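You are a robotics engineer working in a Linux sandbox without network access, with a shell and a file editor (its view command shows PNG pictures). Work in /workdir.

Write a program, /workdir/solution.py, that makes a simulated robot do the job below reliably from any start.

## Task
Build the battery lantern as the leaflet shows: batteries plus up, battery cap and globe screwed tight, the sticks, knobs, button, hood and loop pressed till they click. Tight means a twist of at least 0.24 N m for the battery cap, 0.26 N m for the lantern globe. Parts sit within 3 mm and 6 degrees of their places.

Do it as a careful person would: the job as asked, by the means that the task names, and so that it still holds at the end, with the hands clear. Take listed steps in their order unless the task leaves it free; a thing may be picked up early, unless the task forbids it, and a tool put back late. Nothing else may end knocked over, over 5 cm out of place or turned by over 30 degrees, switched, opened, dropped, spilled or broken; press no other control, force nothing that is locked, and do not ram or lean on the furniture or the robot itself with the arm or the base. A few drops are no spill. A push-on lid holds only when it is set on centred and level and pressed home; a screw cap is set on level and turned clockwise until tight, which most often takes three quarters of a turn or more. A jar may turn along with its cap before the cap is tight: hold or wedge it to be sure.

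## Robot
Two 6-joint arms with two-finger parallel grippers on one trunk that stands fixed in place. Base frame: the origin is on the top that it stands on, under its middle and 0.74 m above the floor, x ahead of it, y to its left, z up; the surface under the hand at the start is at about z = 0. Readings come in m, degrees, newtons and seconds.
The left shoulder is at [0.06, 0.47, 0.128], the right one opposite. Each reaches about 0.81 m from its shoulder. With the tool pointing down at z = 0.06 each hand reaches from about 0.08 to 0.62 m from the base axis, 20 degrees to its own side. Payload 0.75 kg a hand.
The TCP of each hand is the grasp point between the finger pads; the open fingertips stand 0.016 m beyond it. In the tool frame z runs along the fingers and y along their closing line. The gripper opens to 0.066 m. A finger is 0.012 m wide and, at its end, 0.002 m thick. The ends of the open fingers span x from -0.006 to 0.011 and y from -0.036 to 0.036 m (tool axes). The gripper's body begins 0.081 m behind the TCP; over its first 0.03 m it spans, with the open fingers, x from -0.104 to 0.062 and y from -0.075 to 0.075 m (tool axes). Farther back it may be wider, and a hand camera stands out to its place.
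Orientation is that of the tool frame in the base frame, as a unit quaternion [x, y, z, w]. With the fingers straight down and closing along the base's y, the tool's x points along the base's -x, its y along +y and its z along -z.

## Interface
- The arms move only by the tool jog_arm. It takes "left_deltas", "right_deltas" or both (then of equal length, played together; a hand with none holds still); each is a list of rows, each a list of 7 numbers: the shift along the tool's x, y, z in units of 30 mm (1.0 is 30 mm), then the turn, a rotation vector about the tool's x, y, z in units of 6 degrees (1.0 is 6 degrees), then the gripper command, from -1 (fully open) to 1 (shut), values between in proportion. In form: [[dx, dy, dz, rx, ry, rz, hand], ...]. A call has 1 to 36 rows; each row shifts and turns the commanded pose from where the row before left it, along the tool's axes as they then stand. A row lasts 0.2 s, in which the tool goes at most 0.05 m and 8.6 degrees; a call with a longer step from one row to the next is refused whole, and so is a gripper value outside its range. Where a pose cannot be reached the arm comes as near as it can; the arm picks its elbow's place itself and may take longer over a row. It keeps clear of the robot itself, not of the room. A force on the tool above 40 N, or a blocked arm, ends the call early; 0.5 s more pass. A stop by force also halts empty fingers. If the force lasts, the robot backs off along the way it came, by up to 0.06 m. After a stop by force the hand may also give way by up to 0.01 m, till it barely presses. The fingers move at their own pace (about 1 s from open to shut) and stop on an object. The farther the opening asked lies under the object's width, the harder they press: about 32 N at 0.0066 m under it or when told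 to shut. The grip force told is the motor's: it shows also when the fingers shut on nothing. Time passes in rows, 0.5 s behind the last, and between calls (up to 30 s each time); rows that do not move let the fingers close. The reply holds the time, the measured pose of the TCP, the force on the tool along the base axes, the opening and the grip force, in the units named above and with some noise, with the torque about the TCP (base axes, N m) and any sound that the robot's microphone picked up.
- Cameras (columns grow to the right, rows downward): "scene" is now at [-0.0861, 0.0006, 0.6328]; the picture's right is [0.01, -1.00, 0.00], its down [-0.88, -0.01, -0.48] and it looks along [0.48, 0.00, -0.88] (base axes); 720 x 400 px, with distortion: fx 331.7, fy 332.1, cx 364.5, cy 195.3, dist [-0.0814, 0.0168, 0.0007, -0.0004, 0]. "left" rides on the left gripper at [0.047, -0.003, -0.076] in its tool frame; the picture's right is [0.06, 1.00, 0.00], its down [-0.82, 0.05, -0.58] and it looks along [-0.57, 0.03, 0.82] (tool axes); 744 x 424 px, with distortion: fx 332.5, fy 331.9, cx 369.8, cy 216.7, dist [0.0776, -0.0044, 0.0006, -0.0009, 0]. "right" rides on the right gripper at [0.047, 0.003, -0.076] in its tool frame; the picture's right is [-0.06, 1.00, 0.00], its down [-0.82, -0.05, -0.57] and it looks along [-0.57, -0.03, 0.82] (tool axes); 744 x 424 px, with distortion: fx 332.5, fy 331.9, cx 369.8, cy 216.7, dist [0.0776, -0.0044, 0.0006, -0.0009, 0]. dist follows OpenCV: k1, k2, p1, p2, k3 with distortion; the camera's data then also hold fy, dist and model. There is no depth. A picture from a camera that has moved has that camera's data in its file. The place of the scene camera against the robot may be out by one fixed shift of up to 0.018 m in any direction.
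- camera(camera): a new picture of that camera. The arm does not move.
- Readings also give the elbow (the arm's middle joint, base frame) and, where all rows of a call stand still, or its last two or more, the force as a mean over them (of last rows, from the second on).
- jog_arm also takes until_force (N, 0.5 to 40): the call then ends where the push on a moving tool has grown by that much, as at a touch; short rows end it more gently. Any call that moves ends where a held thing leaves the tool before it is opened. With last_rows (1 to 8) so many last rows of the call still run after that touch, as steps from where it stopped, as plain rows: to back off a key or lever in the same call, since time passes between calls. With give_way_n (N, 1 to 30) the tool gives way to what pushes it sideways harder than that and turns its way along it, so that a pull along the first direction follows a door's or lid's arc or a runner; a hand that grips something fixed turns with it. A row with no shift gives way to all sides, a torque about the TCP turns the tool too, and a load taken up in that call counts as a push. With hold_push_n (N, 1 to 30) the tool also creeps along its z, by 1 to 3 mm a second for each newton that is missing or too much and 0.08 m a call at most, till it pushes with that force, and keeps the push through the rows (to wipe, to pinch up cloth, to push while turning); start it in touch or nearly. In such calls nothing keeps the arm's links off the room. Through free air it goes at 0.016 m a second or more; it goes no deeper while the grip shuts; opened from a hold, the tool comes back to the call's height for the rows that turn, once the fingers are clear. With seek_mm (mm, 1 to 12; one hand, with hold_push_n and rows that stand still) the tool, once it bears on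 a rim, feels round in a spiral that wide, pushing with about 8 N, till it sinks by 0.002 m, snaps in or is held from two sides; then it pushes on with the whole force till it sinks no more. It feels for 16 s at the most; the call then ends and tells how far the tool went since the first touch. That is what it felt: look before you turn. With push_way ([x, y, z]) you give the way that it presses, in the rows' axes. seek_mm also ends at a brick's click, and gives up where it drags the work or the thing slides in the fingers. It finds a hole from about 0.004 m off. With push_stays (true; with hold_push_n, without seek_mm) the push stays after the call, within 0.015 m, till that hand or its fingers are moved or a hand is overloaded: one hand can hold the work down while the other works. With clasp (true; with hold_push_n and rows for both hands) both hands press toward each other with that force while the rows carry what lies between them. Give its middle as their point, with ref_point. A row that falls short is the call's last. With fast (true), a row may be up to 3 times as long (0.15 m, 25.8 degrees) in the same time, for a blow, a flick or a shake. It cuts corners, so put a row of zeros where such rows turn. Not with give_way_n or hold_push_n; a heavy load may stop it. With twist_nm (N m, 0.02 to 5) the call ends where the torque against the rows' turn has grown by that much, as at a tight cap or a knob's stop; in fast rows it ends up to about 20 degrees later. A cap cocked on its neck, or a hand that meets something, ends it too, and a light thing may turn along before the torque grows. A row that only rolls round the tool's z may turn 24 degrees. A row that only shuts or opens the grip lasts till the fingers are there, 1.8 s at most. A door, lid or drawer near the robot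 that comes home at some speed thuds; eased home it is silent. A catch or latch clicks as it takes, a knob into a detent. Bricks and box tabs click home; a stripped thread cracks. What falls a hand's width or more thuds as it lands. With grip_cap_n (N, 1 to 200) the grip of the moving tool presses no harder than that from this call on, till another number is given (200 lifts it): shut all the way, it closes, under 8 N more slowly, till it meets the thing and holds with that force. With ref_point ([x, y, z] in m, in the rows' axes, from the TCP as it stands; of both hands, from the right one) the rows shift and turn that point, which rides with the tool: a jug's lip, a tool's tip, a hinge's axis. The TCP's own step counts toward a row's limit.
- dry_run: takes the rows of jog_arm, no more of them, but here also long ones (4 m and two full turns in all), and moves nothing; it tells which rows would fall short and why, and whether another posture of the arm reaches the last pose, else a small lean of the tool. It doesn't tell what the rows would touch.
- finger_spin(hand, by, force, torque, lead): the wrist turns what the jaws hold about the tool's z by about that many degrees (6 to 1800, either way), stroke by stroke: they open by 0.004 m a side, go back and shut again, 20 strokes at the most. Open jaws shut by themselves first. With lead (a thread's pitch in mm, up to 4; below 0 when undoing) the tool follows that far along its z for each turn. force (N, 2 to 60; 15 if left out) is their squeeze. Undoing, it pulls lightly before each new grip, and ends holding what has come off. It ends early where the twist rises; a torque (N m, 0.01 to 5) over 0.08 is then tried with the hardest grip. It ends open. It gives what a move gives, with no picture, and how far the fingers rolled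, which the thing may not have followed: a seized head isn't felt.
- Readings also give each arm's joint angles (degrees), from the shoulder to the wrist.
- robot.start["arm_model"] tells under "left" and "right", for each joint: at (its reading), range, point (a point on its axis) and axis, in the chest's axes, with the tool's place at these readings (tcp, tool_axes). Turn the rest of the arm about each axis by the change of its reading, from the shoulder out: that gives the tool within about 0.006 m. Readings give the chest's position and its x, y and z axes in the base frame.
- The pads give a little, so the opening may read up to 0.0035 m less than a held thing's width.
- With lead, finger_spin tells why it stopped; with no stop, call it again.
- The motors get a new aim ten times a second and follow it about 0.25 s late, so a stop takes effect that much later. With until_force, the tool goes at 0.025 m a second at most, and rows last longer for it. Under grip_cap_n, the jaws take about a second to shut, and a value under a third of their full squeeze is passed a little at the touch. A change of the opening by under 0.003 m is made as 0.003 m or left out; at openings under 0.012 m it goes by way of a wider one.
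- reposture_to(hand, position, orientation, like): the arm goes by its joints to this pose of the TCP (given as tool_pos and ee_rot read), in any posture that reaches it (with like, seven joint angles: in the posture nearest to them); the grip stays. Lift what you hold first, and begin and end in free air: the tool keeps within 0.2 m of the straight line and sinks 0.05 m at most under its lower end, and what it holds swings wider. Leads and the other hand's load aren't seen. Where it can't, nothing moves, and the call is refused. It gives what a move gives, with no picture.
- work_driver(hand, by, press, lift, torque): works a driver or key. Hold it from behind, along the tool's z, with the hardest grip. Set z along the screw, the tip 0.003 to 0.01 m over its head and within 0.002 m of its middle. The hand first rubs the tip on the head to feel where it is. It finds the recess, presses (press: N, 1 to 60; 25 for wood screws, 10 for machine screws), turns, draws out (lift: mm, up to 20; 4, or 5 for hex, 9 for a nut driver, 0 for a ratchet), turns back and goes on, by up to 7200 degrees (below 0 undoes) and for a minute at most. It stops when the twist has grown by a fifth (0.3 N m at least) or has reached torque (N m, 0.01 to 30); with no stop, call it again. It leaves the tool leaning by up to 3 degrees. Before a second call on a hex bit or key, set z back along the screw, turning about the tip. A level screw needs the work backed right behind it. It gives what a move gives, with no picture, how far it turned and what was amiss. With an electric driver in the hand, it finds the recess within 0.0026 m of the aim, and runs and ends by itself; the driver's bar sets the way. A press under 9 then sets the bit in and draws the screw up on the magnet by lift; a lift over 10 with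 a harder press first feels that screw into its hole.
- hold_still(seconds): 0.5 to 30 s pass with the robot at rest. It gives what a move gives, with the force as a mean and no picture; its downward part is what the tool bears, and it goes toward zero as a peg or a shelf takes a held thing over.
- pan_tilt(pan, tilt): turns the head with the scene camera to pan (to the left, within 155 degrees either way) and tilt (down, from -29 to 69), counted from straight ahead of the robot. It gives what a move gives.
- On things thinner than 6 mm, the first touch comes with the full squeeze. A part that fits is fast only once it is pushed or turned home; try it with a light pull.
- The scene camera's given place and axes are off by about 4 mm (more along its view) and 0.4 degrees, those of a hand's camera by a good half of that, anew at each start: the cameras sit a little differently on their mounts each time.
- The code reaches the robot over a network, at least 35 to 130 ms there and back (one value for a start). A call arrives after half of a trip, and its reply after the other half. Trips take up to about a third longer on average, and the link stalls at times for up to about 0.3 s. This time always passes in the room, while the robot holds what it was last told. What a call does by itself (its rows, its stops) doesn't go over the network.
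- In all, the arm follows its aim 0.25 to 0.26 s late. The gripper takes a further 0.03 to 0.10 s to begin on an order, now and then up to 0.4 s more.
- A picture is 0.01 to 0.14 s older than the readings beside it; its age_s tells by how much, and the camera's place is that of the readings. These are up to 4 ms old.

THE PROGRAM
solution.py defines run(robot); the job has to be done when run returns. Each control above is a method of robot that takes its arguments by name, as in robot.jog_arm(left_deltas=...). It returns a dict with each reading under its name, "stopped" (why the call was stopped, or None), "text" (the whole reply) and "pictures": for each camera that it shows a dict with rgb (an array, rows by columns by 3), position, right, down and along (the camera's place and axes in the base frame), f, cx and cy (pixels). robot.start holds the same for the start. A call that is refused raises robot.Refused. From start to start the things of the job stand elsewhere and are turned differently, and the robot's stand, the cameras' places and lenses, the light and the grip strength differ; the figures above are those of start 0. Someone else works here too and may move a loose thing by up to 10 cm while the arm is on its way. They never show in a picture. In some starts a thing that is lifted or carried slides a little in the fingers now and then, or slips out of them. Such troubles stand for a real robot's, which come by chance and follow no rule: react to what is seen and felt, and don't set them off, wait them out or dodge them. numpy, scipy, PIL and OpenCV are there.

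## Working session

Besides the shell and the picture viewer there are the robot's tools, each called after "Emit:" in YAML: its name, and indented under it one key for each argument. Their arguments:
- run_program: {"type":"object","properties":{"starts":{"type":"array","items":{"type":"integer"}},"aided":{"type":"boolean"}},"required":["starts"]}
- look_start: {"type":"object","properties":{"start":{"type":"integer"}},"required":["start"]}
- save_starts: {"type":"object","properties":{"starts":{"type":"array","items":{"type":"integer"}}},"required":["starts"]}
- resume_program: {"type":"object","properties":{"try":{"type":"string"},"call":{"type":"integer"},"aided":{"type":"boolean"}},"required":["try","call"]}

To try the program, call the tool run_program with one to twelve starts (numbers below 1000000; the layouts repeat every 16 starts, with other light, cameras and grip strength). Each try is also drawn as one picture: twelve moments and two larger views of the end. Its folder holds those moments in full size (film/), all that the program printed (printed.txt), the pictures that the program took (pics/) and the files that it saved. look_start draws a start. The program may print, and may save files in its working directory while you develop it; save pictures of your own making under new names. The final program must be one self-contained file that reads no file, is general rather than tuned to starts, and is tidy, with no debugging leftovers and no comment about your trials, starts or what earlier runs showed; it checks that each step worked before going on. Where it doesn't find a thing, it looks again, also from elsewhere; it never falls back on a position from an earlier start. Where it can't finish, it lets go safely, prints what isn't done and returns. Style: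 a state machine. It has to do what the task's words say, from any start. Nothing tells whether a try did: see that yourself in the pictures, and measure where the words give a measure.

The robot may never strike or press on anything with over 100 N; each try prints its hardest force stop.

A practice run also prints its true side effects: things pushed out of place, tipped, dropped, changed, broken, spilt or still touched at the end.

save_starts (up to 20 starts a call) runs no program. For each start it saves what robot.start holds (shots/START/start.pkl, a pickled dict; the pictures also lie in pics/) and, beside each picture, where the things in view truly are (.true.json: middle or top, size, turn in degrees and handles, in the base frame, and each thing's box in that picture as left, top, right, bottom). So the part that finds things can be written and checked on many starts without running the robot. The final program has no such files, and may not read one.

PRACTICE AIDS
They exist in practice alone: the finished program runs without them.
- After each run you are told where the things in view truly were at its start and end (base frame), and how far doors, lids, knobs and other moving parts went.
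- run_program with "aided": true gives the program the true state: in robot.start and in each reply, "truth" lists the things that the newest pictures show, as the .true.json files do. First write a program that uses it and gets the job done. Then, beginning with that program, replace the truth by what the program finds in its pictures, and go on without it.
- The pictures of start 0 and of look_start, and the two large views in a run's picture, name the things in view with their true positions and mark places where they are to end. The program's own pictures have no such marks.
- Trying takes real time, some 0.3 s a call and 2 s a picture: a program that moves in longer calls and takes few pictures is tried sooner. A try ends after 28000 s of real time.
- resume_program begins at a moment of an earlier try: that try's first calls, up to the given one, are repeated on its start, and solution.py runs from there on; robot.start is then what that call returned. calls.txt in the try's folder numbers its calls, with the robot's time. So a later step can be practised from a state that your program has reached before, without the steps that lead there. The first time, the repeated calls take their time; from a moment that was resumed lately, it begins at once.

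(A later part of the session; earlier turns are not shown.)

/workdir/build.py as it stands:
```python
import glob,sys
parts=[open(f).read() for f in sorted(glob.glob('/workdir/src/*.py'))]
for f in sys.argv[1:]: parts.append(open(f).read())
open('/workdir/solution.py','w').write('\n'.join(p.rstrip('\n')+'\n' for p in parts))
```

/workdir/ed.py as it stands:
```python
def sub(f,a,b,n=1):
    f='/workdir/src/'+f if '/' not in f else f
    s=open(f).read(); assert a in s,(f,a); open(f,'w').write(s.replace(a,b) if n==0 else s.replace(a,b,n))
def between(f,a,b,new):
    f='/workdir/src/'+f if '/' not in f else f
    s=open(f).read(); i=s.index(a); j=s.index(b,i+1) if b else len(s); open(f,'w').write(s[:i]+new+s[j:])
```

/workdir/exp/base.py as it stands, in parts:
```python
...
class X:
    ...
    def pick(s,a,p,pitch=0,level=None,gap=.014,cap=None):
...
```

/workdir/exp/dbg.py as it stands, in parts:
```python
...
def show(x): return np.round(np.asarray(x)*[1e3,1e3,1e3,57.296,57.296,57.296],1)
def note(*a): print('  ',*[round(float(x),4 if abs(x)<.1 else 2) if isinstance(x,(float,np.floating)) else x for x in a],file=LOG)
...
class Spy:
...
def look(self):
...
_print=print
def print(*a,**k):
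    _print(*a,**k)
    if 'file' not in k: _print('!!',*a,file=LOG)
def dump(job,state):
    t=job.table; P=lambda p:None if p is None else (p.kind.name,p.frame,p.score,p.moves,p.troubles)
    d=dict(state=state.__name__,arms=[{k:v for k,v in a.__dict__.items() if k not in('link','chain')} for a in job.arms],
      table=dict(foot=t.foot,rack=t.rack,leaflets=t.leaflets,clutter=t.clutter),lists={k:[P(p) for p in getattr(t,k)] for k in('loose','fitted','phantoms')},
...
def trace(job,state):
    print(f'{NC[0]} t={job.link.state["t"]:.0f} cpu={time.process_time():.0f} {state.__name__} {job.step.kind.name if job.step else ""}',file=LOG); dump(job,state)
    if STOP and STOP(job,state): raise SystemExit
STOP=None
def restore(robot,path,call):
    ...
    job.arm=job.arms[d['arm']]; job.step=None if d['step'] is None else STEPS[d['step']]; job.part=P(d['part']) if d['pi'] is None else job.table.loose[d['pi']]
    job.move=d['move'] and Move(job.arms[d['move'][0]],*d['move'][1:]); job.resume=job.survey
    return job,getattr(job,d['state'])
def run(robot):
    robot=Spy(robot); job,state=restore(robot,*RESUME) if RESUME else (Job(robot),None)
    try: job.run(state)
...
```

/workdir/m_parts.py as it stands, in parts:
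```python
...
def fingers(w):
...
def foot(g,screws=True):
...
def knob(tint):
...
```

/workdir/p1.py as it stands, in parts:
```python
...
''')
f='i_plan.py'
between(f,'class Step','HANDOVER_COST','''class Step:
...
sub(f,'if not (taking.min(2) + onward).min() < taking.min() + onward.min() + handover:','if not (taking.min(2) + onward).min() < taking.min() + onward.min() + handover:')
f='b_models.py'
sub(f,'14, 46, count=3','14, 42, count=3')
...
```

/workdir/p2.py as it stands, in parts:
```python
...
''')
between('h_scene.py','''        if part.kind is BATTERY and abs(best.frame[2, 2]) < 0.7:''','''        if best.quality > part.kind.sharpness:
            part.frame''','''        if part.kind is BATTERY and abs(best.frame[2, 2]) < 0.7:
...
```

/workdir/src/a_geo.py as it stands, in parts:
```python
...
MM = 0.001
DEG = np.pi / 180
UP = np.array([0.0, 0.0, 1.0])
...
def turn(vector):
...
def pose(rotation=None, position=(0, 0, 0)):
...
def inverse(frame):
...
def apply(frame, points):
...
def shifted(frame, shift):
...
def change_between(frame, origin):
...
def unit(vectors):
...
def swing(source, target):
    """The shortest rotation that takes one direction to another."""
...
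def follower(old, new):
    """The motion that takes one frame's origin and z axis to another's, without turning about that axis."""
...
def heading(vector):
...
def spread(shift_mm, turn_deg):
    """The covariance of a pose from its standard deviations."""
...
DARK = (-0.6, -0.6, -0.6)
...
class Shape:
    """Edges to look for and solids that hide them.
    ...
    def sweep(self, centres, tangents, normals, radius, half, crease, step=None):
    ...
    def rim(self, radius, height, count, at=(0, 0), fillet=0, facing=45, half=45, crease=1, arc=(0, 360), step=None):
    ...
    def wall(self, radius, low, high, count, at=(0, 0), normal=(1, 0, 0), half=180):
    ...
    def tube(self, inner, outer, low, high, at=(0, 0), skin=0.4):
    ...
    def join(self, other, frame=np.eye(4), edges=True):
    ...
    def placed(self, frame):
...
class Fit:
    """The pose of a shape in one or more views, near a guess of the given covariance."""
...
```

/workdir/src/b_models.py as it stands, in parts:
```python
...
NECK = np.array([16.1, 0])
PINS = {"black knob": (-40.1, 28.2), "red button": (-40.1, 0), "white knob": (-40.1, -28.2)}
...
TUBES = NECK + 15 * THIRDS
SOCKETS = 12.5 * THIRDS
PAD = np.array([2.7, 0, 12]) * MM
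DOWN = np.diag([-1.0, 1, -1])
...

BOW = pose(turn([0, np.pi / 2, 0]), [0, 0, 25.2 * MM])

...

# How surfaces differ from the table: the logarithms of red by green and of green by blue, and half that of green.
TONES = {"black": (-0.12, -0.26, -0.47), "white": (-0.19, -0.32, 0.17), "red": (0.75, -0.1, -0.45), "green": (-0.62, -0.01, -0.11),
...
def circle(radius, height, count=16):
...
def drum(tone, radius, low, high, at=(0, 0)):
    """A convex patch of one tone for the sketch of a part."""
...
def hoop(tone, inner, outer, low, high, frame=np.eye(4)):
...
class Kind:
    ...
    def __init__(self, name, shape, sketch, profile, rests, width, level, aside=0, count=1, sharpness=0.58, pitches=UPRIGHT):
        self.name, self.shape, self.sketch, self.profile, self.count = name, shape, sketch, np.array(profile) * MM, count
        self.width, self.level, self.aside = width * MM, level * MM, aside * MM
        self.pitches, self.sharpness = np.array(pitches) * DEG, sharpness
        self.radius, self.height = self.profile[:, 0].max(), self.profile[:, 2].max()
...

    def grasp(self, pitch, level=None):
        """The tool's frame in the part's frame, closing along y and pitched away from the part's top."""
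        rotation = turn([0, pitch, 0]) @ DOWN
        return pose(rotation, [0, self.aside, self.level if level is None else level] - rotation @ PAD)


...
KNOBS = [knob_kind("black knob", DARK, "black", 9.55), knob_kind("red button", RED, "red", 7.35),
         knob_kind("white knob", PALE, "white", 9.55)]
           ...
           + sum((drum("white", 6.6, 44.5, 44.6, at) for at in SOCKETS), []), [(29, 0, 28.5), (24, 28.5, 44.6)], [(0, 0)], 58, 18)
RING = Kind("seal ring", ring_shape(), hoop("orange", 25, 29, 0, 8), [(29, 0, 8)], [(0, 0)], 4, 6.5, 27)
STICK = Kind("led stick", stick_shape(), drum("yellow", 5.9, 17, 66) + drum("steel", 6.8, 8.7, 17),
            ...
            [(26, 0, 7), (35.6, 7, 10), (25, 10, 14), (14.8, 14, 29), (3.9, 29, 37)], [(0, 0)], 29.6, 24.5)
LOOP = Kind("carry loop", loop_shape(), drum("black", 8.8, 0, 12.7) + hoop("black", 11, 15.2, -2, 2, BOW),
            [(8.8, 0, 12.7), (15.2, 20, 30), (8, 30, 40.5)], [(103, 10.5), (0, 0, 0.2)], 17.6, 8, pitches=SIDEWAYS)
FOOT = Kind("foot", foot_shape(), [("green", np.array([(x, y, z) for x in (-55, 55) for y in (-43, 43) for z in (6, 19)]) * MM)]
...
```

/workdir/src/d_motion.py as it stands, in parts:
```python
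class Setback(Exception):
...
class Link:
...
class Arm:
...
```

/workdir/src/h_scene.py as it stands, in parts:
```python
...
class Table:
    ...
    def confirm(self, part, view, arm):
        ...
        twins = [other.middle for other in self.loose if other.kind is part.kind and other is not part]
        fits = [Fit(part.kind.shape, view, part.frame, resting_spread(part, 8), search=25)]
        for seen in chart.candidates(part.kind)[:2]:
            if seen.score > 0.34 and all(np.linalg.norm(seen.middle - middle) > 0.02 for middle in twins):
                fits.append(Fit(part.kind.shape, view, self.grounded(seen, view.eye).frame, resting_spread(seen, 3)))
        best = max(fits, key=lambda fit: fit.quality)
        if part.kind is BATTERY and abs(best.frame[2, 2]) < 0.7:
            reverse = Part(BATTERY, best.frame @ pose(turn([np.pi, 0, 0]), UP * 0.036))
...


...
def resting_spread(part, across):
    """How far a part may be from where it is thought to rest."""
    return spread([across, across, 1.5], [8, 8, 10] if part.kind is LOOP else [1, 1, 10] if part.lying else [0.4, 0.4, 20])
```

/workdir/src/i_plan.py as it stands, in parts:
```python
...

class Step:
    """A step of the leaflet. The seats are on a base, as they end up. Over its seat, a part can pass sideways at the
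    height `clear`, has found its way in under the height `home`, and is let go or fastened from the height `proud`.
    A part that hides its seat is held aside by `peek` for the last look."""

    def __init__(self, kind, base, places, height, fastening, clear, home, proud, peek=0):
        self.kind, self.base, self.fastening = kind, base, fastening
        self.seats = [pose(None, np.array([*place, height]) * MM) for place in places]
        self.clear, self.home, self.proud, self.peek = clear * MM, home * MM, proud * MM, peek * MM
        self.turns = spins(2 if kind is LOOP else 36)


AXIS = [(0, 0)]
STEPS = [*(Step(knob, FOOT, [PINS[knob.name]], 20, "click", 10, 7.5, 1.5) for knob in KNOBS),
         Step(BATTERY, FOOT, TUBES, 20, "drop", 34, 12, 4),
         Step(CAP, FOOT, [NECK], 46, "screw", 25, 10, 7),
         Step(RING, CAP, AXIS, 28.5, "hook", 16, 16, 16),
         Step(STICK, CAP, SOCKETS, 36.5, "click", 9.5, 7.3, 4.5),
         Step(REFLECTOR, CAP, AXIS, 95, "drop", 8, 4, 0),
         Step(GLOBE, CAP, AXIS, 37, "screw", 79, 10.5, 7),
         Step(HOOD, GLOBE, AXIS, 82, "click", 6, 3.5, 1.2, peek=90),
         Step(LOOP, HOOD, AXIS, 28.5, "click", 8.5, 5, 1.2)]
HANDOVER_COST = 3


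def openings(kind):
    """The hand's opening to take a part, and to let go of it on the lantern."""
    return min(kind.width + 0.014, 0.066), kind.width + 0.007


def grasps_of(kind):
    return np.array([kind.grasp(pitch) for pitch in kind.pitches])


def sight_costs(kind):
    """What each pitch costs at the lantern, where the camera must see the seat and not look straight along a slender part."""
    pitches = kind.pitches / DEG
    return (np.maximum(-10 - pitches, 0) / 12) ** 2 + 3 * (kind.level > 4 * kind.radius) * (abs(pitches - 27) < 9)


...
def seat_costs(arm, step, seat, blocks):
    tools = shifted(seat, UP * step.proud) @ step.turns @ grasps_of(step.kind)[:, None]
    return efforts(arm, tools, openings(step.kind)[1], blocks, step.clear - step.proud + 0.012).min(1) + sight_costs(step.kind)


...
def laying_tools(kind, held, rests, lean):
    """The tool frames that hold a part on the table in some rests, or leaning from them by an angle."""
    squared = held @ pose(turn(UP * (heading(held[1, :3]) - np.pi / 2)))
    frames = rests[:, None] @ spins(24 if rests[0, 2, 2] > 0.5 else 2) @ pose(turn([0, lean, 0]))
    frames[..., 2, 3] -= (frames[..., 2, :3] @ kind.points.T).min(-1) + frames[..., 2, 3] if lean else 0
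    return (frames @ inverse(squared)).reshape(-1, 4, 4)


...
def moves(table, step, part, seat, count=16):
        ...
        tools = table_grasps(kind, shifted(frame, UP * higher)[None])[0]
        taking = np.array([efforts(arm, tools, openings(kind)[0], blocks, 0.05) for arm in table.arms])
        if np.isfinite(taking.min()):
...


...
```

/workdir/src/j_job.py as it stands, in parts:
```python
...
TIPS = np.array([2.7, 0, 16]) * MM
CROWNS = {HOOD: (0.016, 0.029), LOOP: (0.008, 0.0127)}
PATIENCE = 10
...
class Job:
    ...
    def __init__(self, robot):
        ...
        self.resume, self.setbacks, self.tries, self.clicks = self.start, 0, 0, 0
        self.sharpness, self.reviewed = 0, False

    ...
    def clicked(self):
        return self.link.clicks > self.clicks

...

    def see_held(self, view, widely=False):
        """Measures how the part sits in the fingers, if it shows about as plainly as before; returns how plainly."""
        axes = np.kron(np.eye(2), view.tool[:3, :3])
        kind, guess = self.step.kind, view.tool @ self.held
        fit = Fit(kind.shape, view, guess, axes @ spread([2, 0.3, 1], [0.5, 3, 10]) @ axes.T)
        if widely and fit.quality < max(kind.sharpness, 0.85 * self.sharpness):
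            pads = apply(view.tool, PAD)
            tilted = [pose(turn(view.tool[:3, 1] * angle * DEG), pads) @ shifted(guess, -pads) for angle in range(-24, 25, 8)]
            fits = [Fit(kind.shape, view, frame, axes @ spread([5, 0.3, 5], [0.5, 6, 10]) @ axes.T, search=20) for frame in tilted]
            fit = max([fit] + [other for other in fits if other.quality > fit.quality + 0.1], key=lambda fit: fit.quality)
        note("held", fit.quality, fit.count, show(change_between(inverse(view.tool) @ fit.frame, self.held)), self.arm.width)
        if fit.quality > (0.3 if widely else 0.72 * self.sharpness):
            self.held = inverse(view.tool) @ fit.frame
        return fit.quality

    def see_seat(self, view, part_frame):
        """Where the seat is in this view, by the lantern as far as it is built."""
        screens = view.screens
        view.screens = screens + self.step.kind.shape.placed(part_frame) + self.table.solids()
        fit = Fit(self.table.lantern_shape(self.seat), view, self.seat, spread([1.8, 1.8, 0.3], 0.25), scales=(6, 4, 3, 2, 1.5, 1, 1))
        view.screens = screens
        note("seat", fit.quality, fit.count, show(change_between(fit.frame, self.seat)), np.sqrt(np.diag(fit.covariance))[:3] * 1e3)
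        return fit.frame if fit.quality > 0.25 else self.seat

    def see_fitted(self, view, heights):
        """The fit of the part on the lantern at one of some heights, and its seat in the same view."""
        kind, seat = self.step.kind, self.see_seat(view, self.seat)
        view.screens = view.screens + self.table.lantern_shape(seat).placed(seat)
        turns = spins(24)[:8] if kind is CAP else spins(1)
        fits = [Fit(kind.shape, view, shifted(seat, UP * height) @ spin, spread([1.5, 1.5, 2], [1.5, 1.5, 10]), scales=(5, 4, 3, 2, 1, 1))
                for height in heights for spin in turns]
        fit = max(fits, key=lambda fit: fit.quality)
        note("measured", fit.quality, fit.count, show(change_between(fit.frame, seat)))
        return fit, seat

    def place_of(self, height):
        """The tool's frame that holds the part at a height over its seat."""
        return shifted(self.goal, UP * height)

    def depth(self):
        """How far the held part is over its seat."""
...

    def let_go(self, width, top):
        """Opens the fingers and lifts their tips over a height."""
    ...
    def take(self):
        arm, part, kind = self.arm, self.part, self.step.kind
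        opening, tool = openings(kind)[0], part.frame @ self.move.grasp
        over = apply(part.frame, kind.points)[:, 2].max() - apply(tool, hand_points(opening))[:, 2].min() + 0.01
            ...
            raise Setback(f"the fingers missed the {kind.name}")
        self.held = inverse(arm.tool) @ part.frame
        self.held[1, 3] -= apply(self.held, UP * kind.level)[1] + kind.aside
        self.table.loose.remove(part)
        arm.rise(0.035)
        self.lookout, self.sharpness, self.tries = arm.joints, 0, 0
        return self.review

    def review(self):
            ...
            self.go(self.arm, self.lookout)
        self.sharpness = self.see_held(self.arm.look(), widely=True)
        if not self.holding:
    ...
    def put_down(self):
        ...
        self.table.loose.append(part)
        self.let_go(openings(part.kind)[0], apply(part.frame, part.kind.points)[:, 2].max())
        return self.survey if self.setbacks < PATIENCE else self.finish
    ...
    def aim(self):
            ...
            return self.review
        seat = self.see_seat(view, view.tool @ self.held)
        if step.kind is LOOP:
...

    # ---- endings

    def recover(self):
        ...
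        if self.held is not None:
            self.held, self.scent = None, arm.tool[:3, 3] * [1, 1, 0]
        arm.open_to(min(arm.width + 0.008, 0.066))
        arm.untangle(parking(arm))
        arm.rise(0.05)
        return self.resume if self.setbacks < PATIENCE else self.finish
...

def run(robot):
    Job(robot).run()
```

```bash
cd /workdir; mkdir -p bak/s29 && cp src/*.py bak/s29/; cat > tmp/e1.py <<'EOF'
import sys,re; sys.path.insert(0,'/workdir')
from ed import *
# ---- models
between('b_models.py','BOW = pose(','# How surfaces differ','''BOW = pose(turn([0, np.pi / 2, 0]), [0, 0, 25.5 * MM])


def loop_shape():
    bow, corners = Shape(DARK).tube(11, 14.6, -1.3, 1.3), circle(13, 0, 12)
    for start, end in zip(corners, np.roll(corners, 1, 0)):
        bow.sweep(np.linspace(start, end, 9)[1::2], unit(end - start), UP, 2.1, 180, 0)
    return (Shape(DARK).rim(8.8, 0, 30, facing=-45, fillet=0.4, crease=0).wall(8.8, 1, 11.5, 8).rim(8.8, 12, 30, fillet=0.6, crease=0)
            .tube(0, 8.8, 0, 12).join(bow, BOW))


''')
sub('b_models.py','''drum("black", 8.8, 0, 12.7) + hoop("black", 11, 15.2, -2, 2, BOW),
            [(8.8, 0, 12.7), (15.2, 20, 30), (8, 30, 40.5)], [(103, 10.5), (0, 0, 0.2)]''','''drum("black", 8.8, 0, 12) + hoop("black", 11, 15, -2, 2, BOW),
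            [(8.8, 0, 12), (15.1, 20, 30), (8, 30, 40.5)], [(100.5, 10.3), (0, 0, 0.2)]''')
sub('b_models.py','[(0, 0)], 4, 6.5, 27)','[(0, 0)], 4, 8, 27)')
sub('b_models.py','''        self.width, self.level, self.aside = width * MM, level * MM, aside * MM
''','''        self.width, self.level, self.aside, self.opening = width * MM, level * MM, aside * MM, min(width + 14, 66) * MM
''')
sub('b_models.py','''    def grasp(self, pitch, level=None):''','''    def grasp(self, pitch):''')
sub('b_models.py','self.level if level is None else level]','self.level]')
# ---- scene
sub('h_scene.py','''        fits = [Fit(part.kind.shape, view, part.frame, resting_spread(part, 8), search=25)]
        for seen in chart.candidates(part.kind)[:2]:
            if seen.score > 0.34 and all(np.linalg.norm(seen.middle - middle) > 0.02 for middle in twins):
                fits.append(Fit(part.kind.shape, view, self.grounded(seen, view.eye).frame, resting_spread(seen, 3)))
        best = max(fits, key=lambda fit: fit.quality)
''','''        guesses = [(part, 8, 25)] + [(self.grounded(seen, view.eye), 3, 0) for seen in chart.candidates(part.kind)[:2]
                                     if seen.score > 0.34 and all(np.linalg.norm(seen.middle - middle) > 0.02 for middle in twins)]
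        best = max((Fit(part.kind.shape, view, guess.frame @ pose(turn(UP * roll * DEG)), resting_spread(guess, across), search=reach)
                    for guess, across, reach in guesses for roll in ((0, 16, -16) if part.kind is LOOP else (0,))), key=lambda fit: fit.quality)
''')
sub('h_scene.py','[8, 8, 10] if part.kind is LOOP','[4, 4, 10] if part.kind is LOOP')
open('/workdir/src/h_scene.py','a').write('''

def grip_spread(tool, frame, slide, tip):
    """How far a part may have slid, tipped and rolled between the pads."""
    pads, closing, axis = apply(tool, PAD), tool[:3, 1], frame[:3, 2]
    changes = [np.r_[way * size * MM, 0, 0, 0] for way, size in zip(tool[:3, :3].T, (slide, 0.3, slide / 2))]
    changes += [np.r_[np.cross(way, frame[:3, 3] - point), way] * angle * DEG
                for way, point, angle in ((closing, pads, tip), (axis, frame[:3, 3], 10), (np.cross(closing, axis), pads, 0.7))]
    return np.transpose(changes) @ changes
''')
# ---- plan
between('i_plan.py','class Step:','def grasps_of','''class Step:
    """A step of the leaflet. The seats are on a base, as they end up. Over its seat, a part can pass sideways at the
    height `clear`, has found its way in under the height `home`, and is let go from the height `proud`, by opening the
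    hand a `gap` wider. A part that hides its seat is held aside by `peek` for the last look, and it may go on at a `tilt`."""

    def __init__(self, kind, base, places, height, fastening, clear, home, proud, gap=7, peek=0, tilt=0):
        self.kind, self.base, self.fastening = kind, base, fastening
        self.seats = [pose(None, np.array([*place, height]) * MM) for place in places]
        self.clear, self.home, self.proud, self.peek = clear * MM, home * MM, proud * MM, peek * MM
        self.opening = min(kind.width + gap * MM, 0.066)
        self.turns = spins(36) @ pose(turn([tilt * DEG, 0, 0]))


AXIS = [(0, 0)]
STEPS = [*(Step(knob, FOOT, [PINS[knob.name]], 20, "click", 10, 7.5, 1.5) for knob in KNOBS),
         Step(BATTERY, FOOT, TUBES, 20, "drop", 34, 12, 4),
         Step(CAP, FOOT, [NECK], 46, "screw", 25, 10, 7, gap=11),
         Step(RING, CAP, AXIS, 28.5, "hook", 16, 14, 12, gap=18, tilt=6),
         Step(STICK, CAP, SOCKETS, 36.5, "click", 9.5, 8.3, 4.5),
         Step(REFLECTOR, CAP, AXIS, 95, "drop", 8, 4, 0),
         Step(GLOBE, CAP, AXIS, 37, "screw", 79, 10.5, 7, gap=11),
         Step(HOOD, GLOBE, AXIS, 82, "click", 6, 3.5, 1.2, peek=90),
         Step(LOOP, HOOD, AXIS, 28.5, "click", 8.5, 5, 1.2, gap=26)]
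HANDOVER_COST = 3


def squared(held):
    """A held part's frame turned about its axis until its y points along the tool's."""
    return held @ pose(turn(UP * (heading(held[1, :3]) - np.pi / 2)))


def clamped(kind, held):
    """A part's frame in the tool's frame once the fingers have straightened and centred it."""
    grip, axis = apply(held, UP * kind.level), held[:3, 2]
    held = pose(swing(axis, unit(axis * [1, 0, 1])), [grip[0], -kind.aside, grip[2]]) @ shifted(held, -grip)
    return held if kind in (CAP, LOOP) else squared(held)


''')
sub('i_plan.py','openings(step.kind)[1], blocks, step.clear - step.proud + 0.012).min(1)','step.opening, blocks, step.clear - step.proud + 0.012, 0.3).min(1)')
sub('i_plan.py','''    squared = held @ pose(turn(UP * (heading(held[1, :3]) - np.pi / 2)))
''','')
sub('i_plan.py','inverse(squared))','inverse(squared(held)))')
sub('i_plan.py','openings(kind)[0]','kind.opening',0)
# ---- job
f='j_job.py'
sub(f,'CROWNS = {HOOD: (0.016, 0.029), LOOP: (0.008, 0.0127)}','CROWNS = {RING: (0.052, 0.008), HOOD: (0.016, 0.029), LOOP: (0.007, 0.012)}')
sub(f,'self.sharpness, self.reviewed = 0, False','self.sharpness, self.reviewed, self.tight = 0, False, False')
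between(f,'    def see_held(','    def place_of(','''    def see_held(self, view, widely=False):
        """Measures how the part sits in the fingers, if it shows about as plainly as before; returns how plainly."""
        kind, guess = self.step.kind, view.tool @ self.held
        fit = Fit(kind.shape, view, guess, grip_spread(view.tool, guess, 2, 3))
        if widely and fit.quality < max(kind.sharpness, 0.85 * self.sharpness):
            pads = apply(view.tool, PAD)
            tilted = [pose(turn(view.tool[:3, 1] * angle * DEG), pads) @ shifted(guess, -pads) for angle in range(-24, 25, 8)]
            fits = [Fit(kind.shape, view, frame, grip_spread(view.tool, frame, 6, 6), search=20) for frame in tilted]
            fit = max([fit] + [other for other in fits if other.quality > fit.quality + 0.1], key=lambda fit: fit.quality)
        note("held", fit.quality, fit.count, show(change_between(inverse(view.tool) @ fit.frame, self.held)), self.arm.width)
        if fit.quality > (0.3 if widely else 0.72 * self.sharpness):
            self.held = inverse(view.tool) @ fit.frame
        return fit.quality

    def see_seat(self, view, with_part=False):
        """Where the seat is in this view, by the lantern as far as it is built, and if wanted by the part that sits on it."""
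        shape, screens = self.table.lantern_shape(self.seat), view.screens
        if with_part:
            shape.join(self.step.kind.shape, inverse(self.seat) @ self.part.frame)
        view.screens = screens + self.table.solids(self.part if with_part else None)
        view.screens += [] if self.held is None else self.step.kind.shape.placed(view.tool @ self.held)
        fit = Fit(shape, view, self.seat, spread([1.8, 1.8, 0.3], 0.25), scales=(6, 4, 3, 2, 1.5, 1, 1))
        view.screens = screens
        note("seat", fit.quality, fit.count, show(change_between(fit.frame, self.seat)), np.sqrt(np.diag(fit.covariance))[:3] * 1e3)
        return fit.frame if fit.quality > 0.25 else self.seat

    def see_fitted(self, view):
        """The part's frame relative to its seat, or None if it is not seen there."""
        step, kind, seat = self.step, self.step.kind, self.see_seat(view)
        view.screens = view.screens + self.table.lantern_shape(seat).placed(seat)
        turns = spins(24)[:8] if kind is CAP else spins(18)[:9] if kind is LOOP else spins(1)
        fit = None
        for heights, covariance in (({0, step.proud}, spread([1.5, 1.5, 2], [1.5, 1.5, 10])), ({step.proud, step.clear}, spread(4, [7, 7, 10]))):
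            if fit is None or fit.quality < kind.sharpness:
                fits = [Fit(kind.shape, view, shifted(seat, UP * height) @ spin, covariance, scales=(6, 4, 3, 2, 1, 1)) for height in heights for spin in turns]
                fit = max([other for other in fits if fit is None or other.quality > fit.quality + 0.1], key=lambda fit: fit.quality, default=fit)
        note("measured", fit.quality, fit.count, show(change_between(fit.frame, seat)))
        return inverse(seat) @ fit.frame if fit.quality > 0.8 * kind.sharpness else None

''')
between(f,'    def depth(self):','    def let_go(','''    def miss(self, goal, point):
        """How far a point of the tool is beside and over the place that it has in a goal frame."""
        shift = apply(self.arm.tool, point) - apply(goal, point)
        return np.linalg.norm(shift[:2]), shift[2]

    def bear_down(self, goal, point, forces=PUSHES):
        """Presses harder and harder until the part clicks or the hand strays, and then eases off without pulling."""
        for force in forces:
            aside, over = self.miss(goal, point)
            if self.clicked or aside > 4.5 * MM or over < -(3 + force / 6) * MM or not self.arm.press(shifted(goal, UP * over), -force * UP, point):
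                break
            note("push", force, show(change_between(self.arm.tool @ pose(None, point), goal @ pose(None, point))), self.arm.read("force"))
        self.arm.press(self.arm.tool, -4 * UP, point)

    def hover(self, tools, opening, height):
        """Brings the better arm to a height over one of some tool frames, given relative to the seat; returns that frame as seen from there."""
        blocks = self.table.blocks(self.part)
        costs = np.array([efforts(arm, self.seat @ tools, opening, blocks, height) + 2 * (arm is not self.arm) for arm in self.arms])
        if not np.isfinite(costs.min()):
            raise Setback(f"no hand can stand over the {self.step.kind.name}")
        side, index = np.unravel_index(costs.argmin(), costs.shape)
        arm = self.arm = self.arms[side]
        self.park(but=arm)
        arm.open_to(0.066)
        self.go(arm, arm.joints_for(shifted(self.seat @ tools[index], UP * height)))
        tool = self.see_seat(arm.look(), with_part=True) @ tools[index]
        arm.settle(shifted(tool, UP * height), 1.2 * MM, 4 * MM, tries=3)
        return tool

''')
sub(f,'''opening, tool = openings(kind)[0], part.frame''','''opening, tool = kind.opening, part.frame''')
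sub(f,'''        self.held = inverse(arm.tool) @ part.frame
        self.held[1, 3] -= apply(self.held, UP * kind.level)[1] + kind.aside
''','''        self.held = clamped(kind, inverse(arm.tool) @ part.frame)
''')
sub(f,'efforts(arm, tools, openings(kind)[0], blocks','efforts(arm, tools, kind.opening, blocks')
sub(f,'self.let_go(openings(part.kind)[0],','self.let_go(part.kind.opening,')
sub(f,'tools, openings(step.kind)[1], blocks','tools, step.opening, blocks')
between(f,'        seat = self.see_seat(view, view.tool @ self.held)','    # ---- endings','''        target = self.see_seat(view) @ inverse(self.seat) @ self.goal @ planned
        self.goal = follower(self.goal @ self.held, target) @ self.goal
        if step.peek:
            arm.slide(self.place_of(step.clear + 0.012))
        return self.hook if step.fastening == "hook" else self.insert

    def insert(self):
        """Lowers the part into its seat; where it meets a rim, it is lifted and tried again, and at last it feels its way."""
        arm, step, bottom = self.arm, self.step, self.held[:3, 3]
        for feeling in (False, False, step.kind is not STICK or self.tries > 0):
            arm.slide(self.place_of(step.clear + 4.5 * MM))
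            arm.settle(self.place_of(step.clear + 4.5 * MM), 0.7 * MM, 2 * MM, bottom, tries=3)
            note("over seat", show(change_between(arm.tool @ self.held, self.goal @ self.held)), arm.droop / DEG)
            stages = ((step.clear - 3 * MM, 2.5 * MM), (step.home + 4 * MM, 8 * MM), (step.proud - 1.5 * MM, 2.5 * MM))
            if not all(arm.lower(self.place_of(height), bottom, stride) for height, stride in stages):
                if feeling and self.miss(self.goal, bottom)[1] > step.home:
                    arm.seek(7)
                    arm.lower(self.place_of(step.proud - 1.5 * MM), bottom)
            note("set on", feeling, show(change_between(arm.tool @ self.held, self.goal @ self.held)), arm.read("force"))
            aside, over = self.miss(self.goal, bottom)
            if aside < 3.5 * MM and over < step.home or self.clicked:
                return self.push if step.fastening == "click" and step.kind is not LOOP else self.release
        return self.back_off

    def back_off(self):
        """Lifts the part out again, for a new look at it."""
        self.arm.rise(max(self.step.clear + 0.012 - self.miss(self.goal, self.held[:3, 3])[1], 0.005))
        self.tries += 1
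        if self.tries > 2:
            raise Setback(f"the {self.step.kind.name} does not go in")
        return self.review

    def hook(self):
        """Hooks the ring's low, far side over the neck, draws it up to the neck, and lowers and levels it there."""
        arm, middle, away = self.arm, self.held[:3, 3], -unit(self.goal[:3, 1] * [1, 1, 0])
        tool = self.place_of(self.step.clear)
        arm.slide(shifted(tool, UP * 8 * MM + away * 2 * MM))
        arm.settle(shifted(tool, UP * 8 * MM + away * 2 * MM), point=middle)
        arm.slide(shifted(tool, -UP * 2 * MM + away * 2 * MM), touching=True)
        for sink in (3 * MM, 4.5 * MM, 6 * MM):
            arm.press(shifted(tool, -UP * sink), -2 * UP - 1.5 * away, middle)
            note("hooked", show(change_between(arm.tool @ self.held, self.goal @ self.held)), arm.read("force"))
        pads = apply(arm.tool, PAD)
        arm.slide(pose(turn(np.cross(away, UP) * 4 * DEG), pads + 0.8 * MM * (UP + away)) @ shifted(arm.tool, -pads), touching=True)
        note("levelled", show(change_between(arm.tool @ self.held, self.goal @ self.held)), arm.read("force"))
        return self.release

    def push(self):
        """Presses the part home in the fingers. One that neither clicks nor slides in them is not in its seat."""
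        self.bear_down(self.goal, self.held[:3, 3])
        aside, over = self.miss(self.goal, self.held[:3, 3])
        note("eased", aside * 1e3, over * 1e3, self.arm.read("force"))
        return self.release if self.clicked or aside < 4.5 * MM and (over < 0 or self.tries > 0) else self.back_off

    def release(self):
        step = self.step
        self.expect_in_seat()
        self.let_go(step.opening, self.seat[2, 3] + step.proud + step.kind.height)
        return self.examine

    def expect_in_seat(self):
        self.part.frame, self.tries, self.resume = shifted(self.seat, UP * self.step.proud), 0, self.examine
        self.table.loose.append(self.part)

    def examine(self):
        """Sees how the part sits on the lantern, if need be also from the side, and what it still needs."""
        arm, step, kind = self.arm, self.step, self.step.kind
        arm.open_to(0.066)
        for sideways in (False, True):
            view = self.peer(arm, apply(self.seat, kind.middle), 0.15 + kind.height / 3, arm.joints, pitches=(-10, -25)) if sideways else arm.look()
            seen = self.see_fitted(view) if view else None
            if seen is not None:
                self.part.frame = self.seat @ seen
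                aside, over, lean = np.linalg.norm(seen[:2, 3]), seen[2, 3], np.arccos(min(seen[2, 2], 1))
                done = step.fastening in ("drop", "hook") or self.tight or self.tries > 2
                if done and aside < 3 * MM and over < 4 * MM and lean < 6 * DEG:
                    return self.record
                if aside < 3.5 * MM and over < step.home + 2 * MM and self.tries <= 2 and not self.clicked and (sideways or not done):
                    self.tries += 1
                    return self.screw if step.fastening == "screw" else self.poke
            if self.clicked:
                return self.record
        if seen is None:
            self.table.loose.remove(self.part)
        self.resume, self.scent = self.survey, self.seat[:3, 3] * [1, 1, 0]
        raise Setback(f"the {kind.name} is not in its seat")

    def poke(self):
        """Presses the part home with the fingertips; the loop is first turned across the foot."""
        step, kind = self.step, self.step.kind
        opening, crown = CROWNS.get(kind, (0, kind.height))
        sitting = inverse(self.seat) @ self.part.frame
        over, yaw = max(sitting[2, 3], step.proud), (heading(sitting[:3, 0]) + np.pi / 2) % np.pi - np.pi / 2
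        leans = [pose(lean, UP * crown - lean @ TIPS) for lean in (turn([0, pitch * DEG, 0]) @ DOWN for pitch in range(-20, 21, 10))]
        turns = pose(turn(UP * yaw)) @ spins(4)[1::2] if kind is LOOP else spins(24)
        height = over + kind.height - crown + 0.014
        tool = self.hover((turns[:, None] @ leans).reshape(-1, 4, 4), max(opening, 0.012), height)
        arm = self.arm
        arm.open_to(opening + 0.02 * (kind is LOOP))
        arm.lower(shifted(tool, UP * (over + 4 * MM)), TIPS, 6 * MM)
        if kind is LOOP:
            arm.open_to(opening)
            tool = pose(turn(-UP * yaw), apply(tool, TIPS)) @ shifted(tool, -apply(tool, TIPS))
            arm.slide(shifted(tool, UP * (over + 4 * MM)))
        if not arm.lower(shifted(tool, -UP * 4 * MM), TIPS) and self.miss(tool, TIPS)[1] < over + 5 * MM:
            if kind is LOOP:
                arm.open_to(0)
            self.bear_down(tool, TIPS, PUSHES if step.fastening == "click" else PUSHES[:1])
        note("poked", show(change_between(arm.tool, tool)))
        self.let_go(opening + 0.02 * (kind is LOOP), self.seat[2, 3] + over + kind.height)
        return self.examine

    def screw(self):
        """Turns the part until the twist rises, in short goes, with the hand set back on its axis for each."""
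        step, rolled, stops = self.step, 0, 0
        over = step.proud if self.tries == 1 else np.clip(self.part.frame[2, 3] - self.seat[2, 3], 0, step.proud)
        tool = self.hover(spins(24) @ pose(DOWN, UP * (step.kind.height - 0.014 + over)), 0.066, 0.038)
        arm = self.arm
        while stops < 2 and rolled < 1500:
            level = shifted(tool, -UP * min(rolled / 360 * 3 * MM, over))
            arm.slide(level)
            arm.settle(level, tries=4)
            reply = self.link.call("finger_spin", hand=arm.side, by=200, lead=3, torque=TIGHT_TWIST)
            note("spin", reply["fingers rolled"], reply["strokes"], show(change_between(arm.tool, level)), arm.width)
            arm.forget()
            arm.open_to(0.066)
            rolled += reply["fingers rolled"]
            stops = stops + 1 if "twist" in reply["text"] else 0
        self.tight = stops == 2
        self.let_go(0.066, self.seat[2, 3] + step.kind.height)
        return self.examine

    def record(self):
        """Counts the part as fitted."""
        part, fastening = self.part, self.step.fastening
        if fastening == "click" and not self.clicked or fastening == "screw" and not self.tight:
            print(f"The {part.kind.name} is in its seat, but it was not felt to {'click' if fastening == 'click' else 'tighten'}.")
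        spin = heading((inverse(self.seat) @ part.frame)[:3, 0]) if part.kind is CAP else 0
        part.frame = inverse(self.table.foot) @ self.seat @ pose(turn(UP * spin))
        self.table.loose.remove(part)
        self.table.fitted.append(part)
        self.resume = self.survey
        return self.choose

''')
sub(f,'''        self.lookout, self.sharpness, self.tries = arm.joints, 0, 0
''','''        self.lookout, self.sharpness, self.tries = arm.joints, 0, 0
        self.clicks, self.tight = self.link.clicks, False
''')
sub(f,'''            self.held, self.scent = None, arm.tool[:3, 3] * [1, 1, 0]
''','''            self.held, self.scent = None, arm.tool[:3, 3] * [1, 1, 0]
            if np.linalg.norm((self.scent - self.seat[:3, 3])[:2]) < 0.07:
                self.expect_in_seat()
''')
sub(f,"        self.sharpness = self.see_held(self.arm.look(), widely=True)","        self.sharpness = self.see_held(self.arm.look(), widely=True)")
# ---- debug
sub('/workdir/exp/dbg.py',"job.move=d['move'] and Move(job.arms[d['move'][0]],*d['move'][1:]); job.resume=job.survey","job.move=d['move'] and Move(job.arms[d['move'][0]],*d['move'][1:]); job.resume=getattr(job,d.get('resume','survey'))\n    if job.step and job.held is not None and job.step.kind not in (CAP,LOOP): job.held=squared(job.held)")
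sub('/workdir/exp/dbg.py',"d=dict(state=state.__name__,","d=dict(state=state.__name__,resume=job.resume.__name__,")
sub('/workdir/exp/dbg.py',"    if STOP and STOP(job,state): raise SystemExit","    if STOP and STOP(job,state) or LOST: raise SystemExit")
sub('/workdir/exp/dbg.py',"def print(*a,**k):\n","LOST=[]\ndef print(*a,**k):\n    if 'is to be seen' in str(a): LOST.append(1)\n")
EOF
python tmp/e1.py; grep -n "openings\|depth()" src/*.py; python build.py exp/dbg.py; cat lib.py | head -20; grep -n " t=" runs/026_start37/log.txt | grep -i "ring" | head; grep -n " t=" runs/026_start18/log.txt | grep -i "ring" | head -20;  grep -n " t=" runs/026_start39/log.txt | grep -i "loop" | head -12
```

```text
import glob,pickle,json,sys
for _f in sorted(glob.glob('/workdir/src/*.py')): exec(compile(open(_f).read(),_f,'exec'))
exec(open('/workdir/dev_vis.py').read())
from tools import montage
np.set_printoptions(suppress=True,precision=3,linewidth=170)
def toolT(s,h): return pose(Rotation.from_quat(s[h+'_ee_rot']).as_matrix(),s[h+'_tool_pos'])
361:387 t=659 cpu=83 survey seal ring
362:389 t=665 cpu=84 inspect seal ring
364:392 t=669 cpu=85 plan seal ring
366:393 t=669 cpu=85 take seal ring
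373:401 t=680 cpu=86 review seal ring
376:402 t=680 cpu=86 aim seal ring
380:406 t=687 cpu=86 hook seal ring
382:413 t=697 cpu=87 verify seal ring
391:421 t=702 cpu=88 recover seal ring
392:423 t=706 cpu=88 survey seal ring
370:391 t=631 cpu=69 survey seal ring
371:393 t=637 cpu=71 inspect seal ring
373:396 t=641 cpu=72 plan seal ring
375:397 t=641 cpu=72 take seal ring
382:405 t=651 cpu=72 review seal ring
385:406 t=651 cpu=73 aim seal ring
389:410 t=658 cpu=73 hook seal ring
391:410 t=658 cpu=73 recover seal ring
392:411 t=659 cpu=73 put_down seal ring
401:421 t=673 cpu=74 survey seal ring
402:423 t=677 cpu=75 inspect seal ring
404:426 t=684 cpu=76 plan seal ring
406:427 t=684 cpu=77 take seal ring
416:440 t=701 cpu=77 review seal ring
419:441 t=701 cpu=78 aim seal ring
423:444 t=707 cpu=78 hook seal ring
425:453 t=719 cpu=78 verify seal ring
434:461 t=724 cpu=80 recover seal ring
435:464 t=730 cpu=80 survey seal ring
436:466 t=731 cpu=81 search seal ring
656:693 t=1151 cpu=126 survey carry loop
657:695 t=1156 cpu=127 inspect carry loop
659:698 t=1164 cpu=129 plan carry loop
661:699 t=1164 cpu=130 take carry loop
669:712 t=1182 cpu=131 review carry loop
672:713 t=1182 cpu=131 aim carry loop
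674:713 t=1182 cpu=131 recover carry loop
675:714 t=1184 cpu=131 put_down carry loop
684:724 t=1195 cpu=131 survey carry loop
685:726 t=1202 cpu=132 inspect carry loop
687:729 t=1208 cpu=133 plan carry loop
689:730 t=1208 cpu=133 take carry loop
```

```bash
cd /workdir; head -3 runs/026_start37/calls.txt; sed -n '392,394p' runs/026_start37/calls.txt; python - <<'EOF'
from ed import *
sub('/workdir/exp/dbg.py',"    robot=Spy(robot); job,state=restore(robot,*RESUME) if RESUME else (Job(robot),None)","""    robot=Spy(robot); job,state=(Job(robot),None) if not RESUME else restore(robot,*pick(robot.start['t']))""")
sub('/workdir/exp/dbg.py',"def run(robot):","""def pick(t):
    T=lambda r,c:[float(l.split()[1]) for l in open(f'/workdir/runs/{r}/calls.txt') if l.split()[0]==str(c)][0]
    r,c=min(RESUME,key=lambda x:abs(T(*x)-t)); note('resumed',r,c,T(r,c),t); return f'/workdir/runs/{r}/ck.pkl',c
def run(robot):""")
sub('j_job.py',"        return self.link.clicks > self.clicks","        return self.step.fastening == \"click\" and self.link.clicks > self.clicks")
EOF
cat > exp/x3.py <<'EOF'
RESUME=[('026_start37',392),('026_start18',396),('026_start39',695)]
STOP=lambda job,state: job.step is not None and job.step.kind is REFLECTOR or job.setbacks>3
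EOF
python build.py exp/dbg.py exp/x3.py
```

```text
1 2.9 s jog_arm
2 6.3 s jog_arm
3 7.4 s pan_tilt
392 669.5 s camera
393 670.3 s dry_run
394 672.0 s jog_arm
```

Emit:
resume_program:
  try: "026_start37"
  call: 392

```text
start 37: the program ran to its end; ended at 859 s after 148 calls; force stops 0; side effects: none; picture: runs/029_start37/film.png
truly, at the start (base frame, m): battery middle [0.415, 0.051, 0.025], turned 173.0 degrees; battery middle [0.48, 0.325, 0.025], turned 12.0 degrees; battery middle [0.416, 0.285, 0.007], turned -90.0 degrees; seal ring middle [0.262, -0.261, 0.004], turned 144.0 degrees; reflector cap middle [0.111, -0.337, 0.01], turned 63.0 degrees; battery cap middle [0.104, -0.02, 0.023], turned 133.0 degrees; led stick middle [0.357, 0.318, 0.044], turned -90.0 degrees; led stick middle [0.357, 0.27, 0.044], turned -90.0 degrees; led stick middle [0.357, 0.222, 0.044], turned -90.0 degrees; lantern globe middle [0.342, -0.124, 0.028], turned 67.0 degrees; lantern hood middle [0.107, -0.118, 0.019], turned 93.0 degrees; carry loop middle [0.223, 0.358, 0.006], turned -4.0 degrees; black knob middle [0.249, 0.27, 0.008], turned -12.0 degrees; red button middle [0.142, 0.081, 0.008], turned 125.0 degrees; white knob middle [0.144, 0.287, 0.008], turned 96.0 degrees; lantern foot middle [0.265, 0.02, 0.03], turned -90.0 degrees
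truly, at the end (base frame, m): seal ring middle [0.281, 0.021, 0.079], turned 175.0 degrees; reflector cap middle [0.111, -0.337, 0.01], turned 63.0 degrees; battery cap middle [0.282, 0.021, 0.069], turned 130.0 degrees; led stick middle [0.279, 0.033, 0.116], turned -140.0 degrees; led stick middle [0.272, 0.013, 0.116], turned -53.0 degrees; led stick middle [0.293, 0.016, 0.116], turned -122.0 degrees; lantern globe middle [0.342, -0.124, 0.028], turned 67.0 degrees; lantern hood middle [0.107, -0.118, 0.019], turned 93.0 degrees; carry loop middle [0.223, 0.358, 0.006], turned -4.0 degrees; black knob middle [0.226, 0.049, 0.028], turned -12.0 degrees; red button middle [0.226, 0.021, 0.028], turned 116.0 degrees; white knob middle [0.226, -0.007, 0.028], turned 107.0 degrees; lantern foot middle [0.266, 0.021, 0.03], turned -90.0 degrees; led driver middle [0.215, -0.675, 0.009], turned -78.0 degrees; lantern leaflet middle [0.563, 0.076, 0.133], turned -89.0 degrees; brown kit box left back ear middle [0.288, -0.81, 0.002], turned to 0.0 degrees (shut 90.0, open 0.0)
truly, parts that move: brown kit box left back ear turns from 90 (shut) to 0 (open) degrees: 0 at the start, 0 to 0 on the way, 0 at the end
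```

Emit:
resume_program:
  try: "026_start39"
  call: 695

```text
start 39: the program ran to its end; ended at 1256 s after 64 calls; force stops 0; side effects: none; picture: runs/030_start39/film.png
truly, at the start (base frame, m): battery middle [0.266, 0.138, 0.025], turned -102.0 degrees; battery middle [0.352, 0.244, 0.035], turned 170.0 degrees; battery middle [0.111, 0.326, 0.025], turned -148.0 degrees; seal ring middle [0.172, -0.343, 0.004], turned 39.0 degrees; reflector cap middle [0.279, -0.266, 0.01], turned 47.0 degrees; battery cap middle [0.157, -0.07, 0.023], turned -116.0 degrees; led stick middle [0.407, 0.268, 0.044], turned -90.0 degrees; led stick middle [0.407, 0.22, 0.044], turned -90.0 degrees; led stick middle [0.407, 0.172, 0.044], turned -90.0 degrees; lantern globe middle [0.433, -0.116, 0.028], turned -138.0 degrees; lantern hood middle [0.433, -0.273, 0.019], turned -95.0 degrees; carry loop middle [0.192, 0.051, 0.006], turned -70.0 degrees; black knob middle [0.255, 0.051, 0.008], turned -100.0 degrees; red button middle [0.461, -0.015, 0.008], turned 76.0 degrees; white knob middle [0.127, 0.021, 0.008], turned -123.0 degrees; lantern foot middle [0.315, -0.03, 0.03], turned -90.0 degrees
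truly, at the end (base frame, m): battery middle [0.323, -0.043, 0.045], turned 101.0 degrees; seal ring middle [0.331, -0.03, 0.079], turned 48.0 degrees; reflector cap middle [0.329, -0.029, 0.151], turned 42.0 degrees; battery cap middle [0.331, -0.03, 0.069], turned -129.0 degrees; led stick middle [0.319, -0.034, 0.116], turned -98.0 degrees; led stick middle [0.341, -0.038, 0.116], turned -148.0 degrees; led stick middle [0.333, -0.018, 0.116], turned -104.0 degrees; lantern globe middle [0.331, -0.03, 0.127], turned 163.0 degrees; lantern hood middle [0.331, -0.03, 0.184], turned -65.0 degrees; carry loop middle [0.331, -0.03, 0.215], turned -90.0 degrees; black knob middle [0.274, -0.003, 0.028], turned -69.0 degrees; red button middle [0.275, -0.031, 0.028], turned 126.0 degrees; white knob middle [0.276, -0.059, 0.028], turned -90.0 degrees; wire loop middle [0.289, 0.526, 0.024], turned -90.0 degrees; wire loop middle [0.341, 0.481, 0.024], turned -90.0 degrees; led driver middle [0.265, -0.725, 0.009], turned -78.0 degrees
The lantern is built.
```

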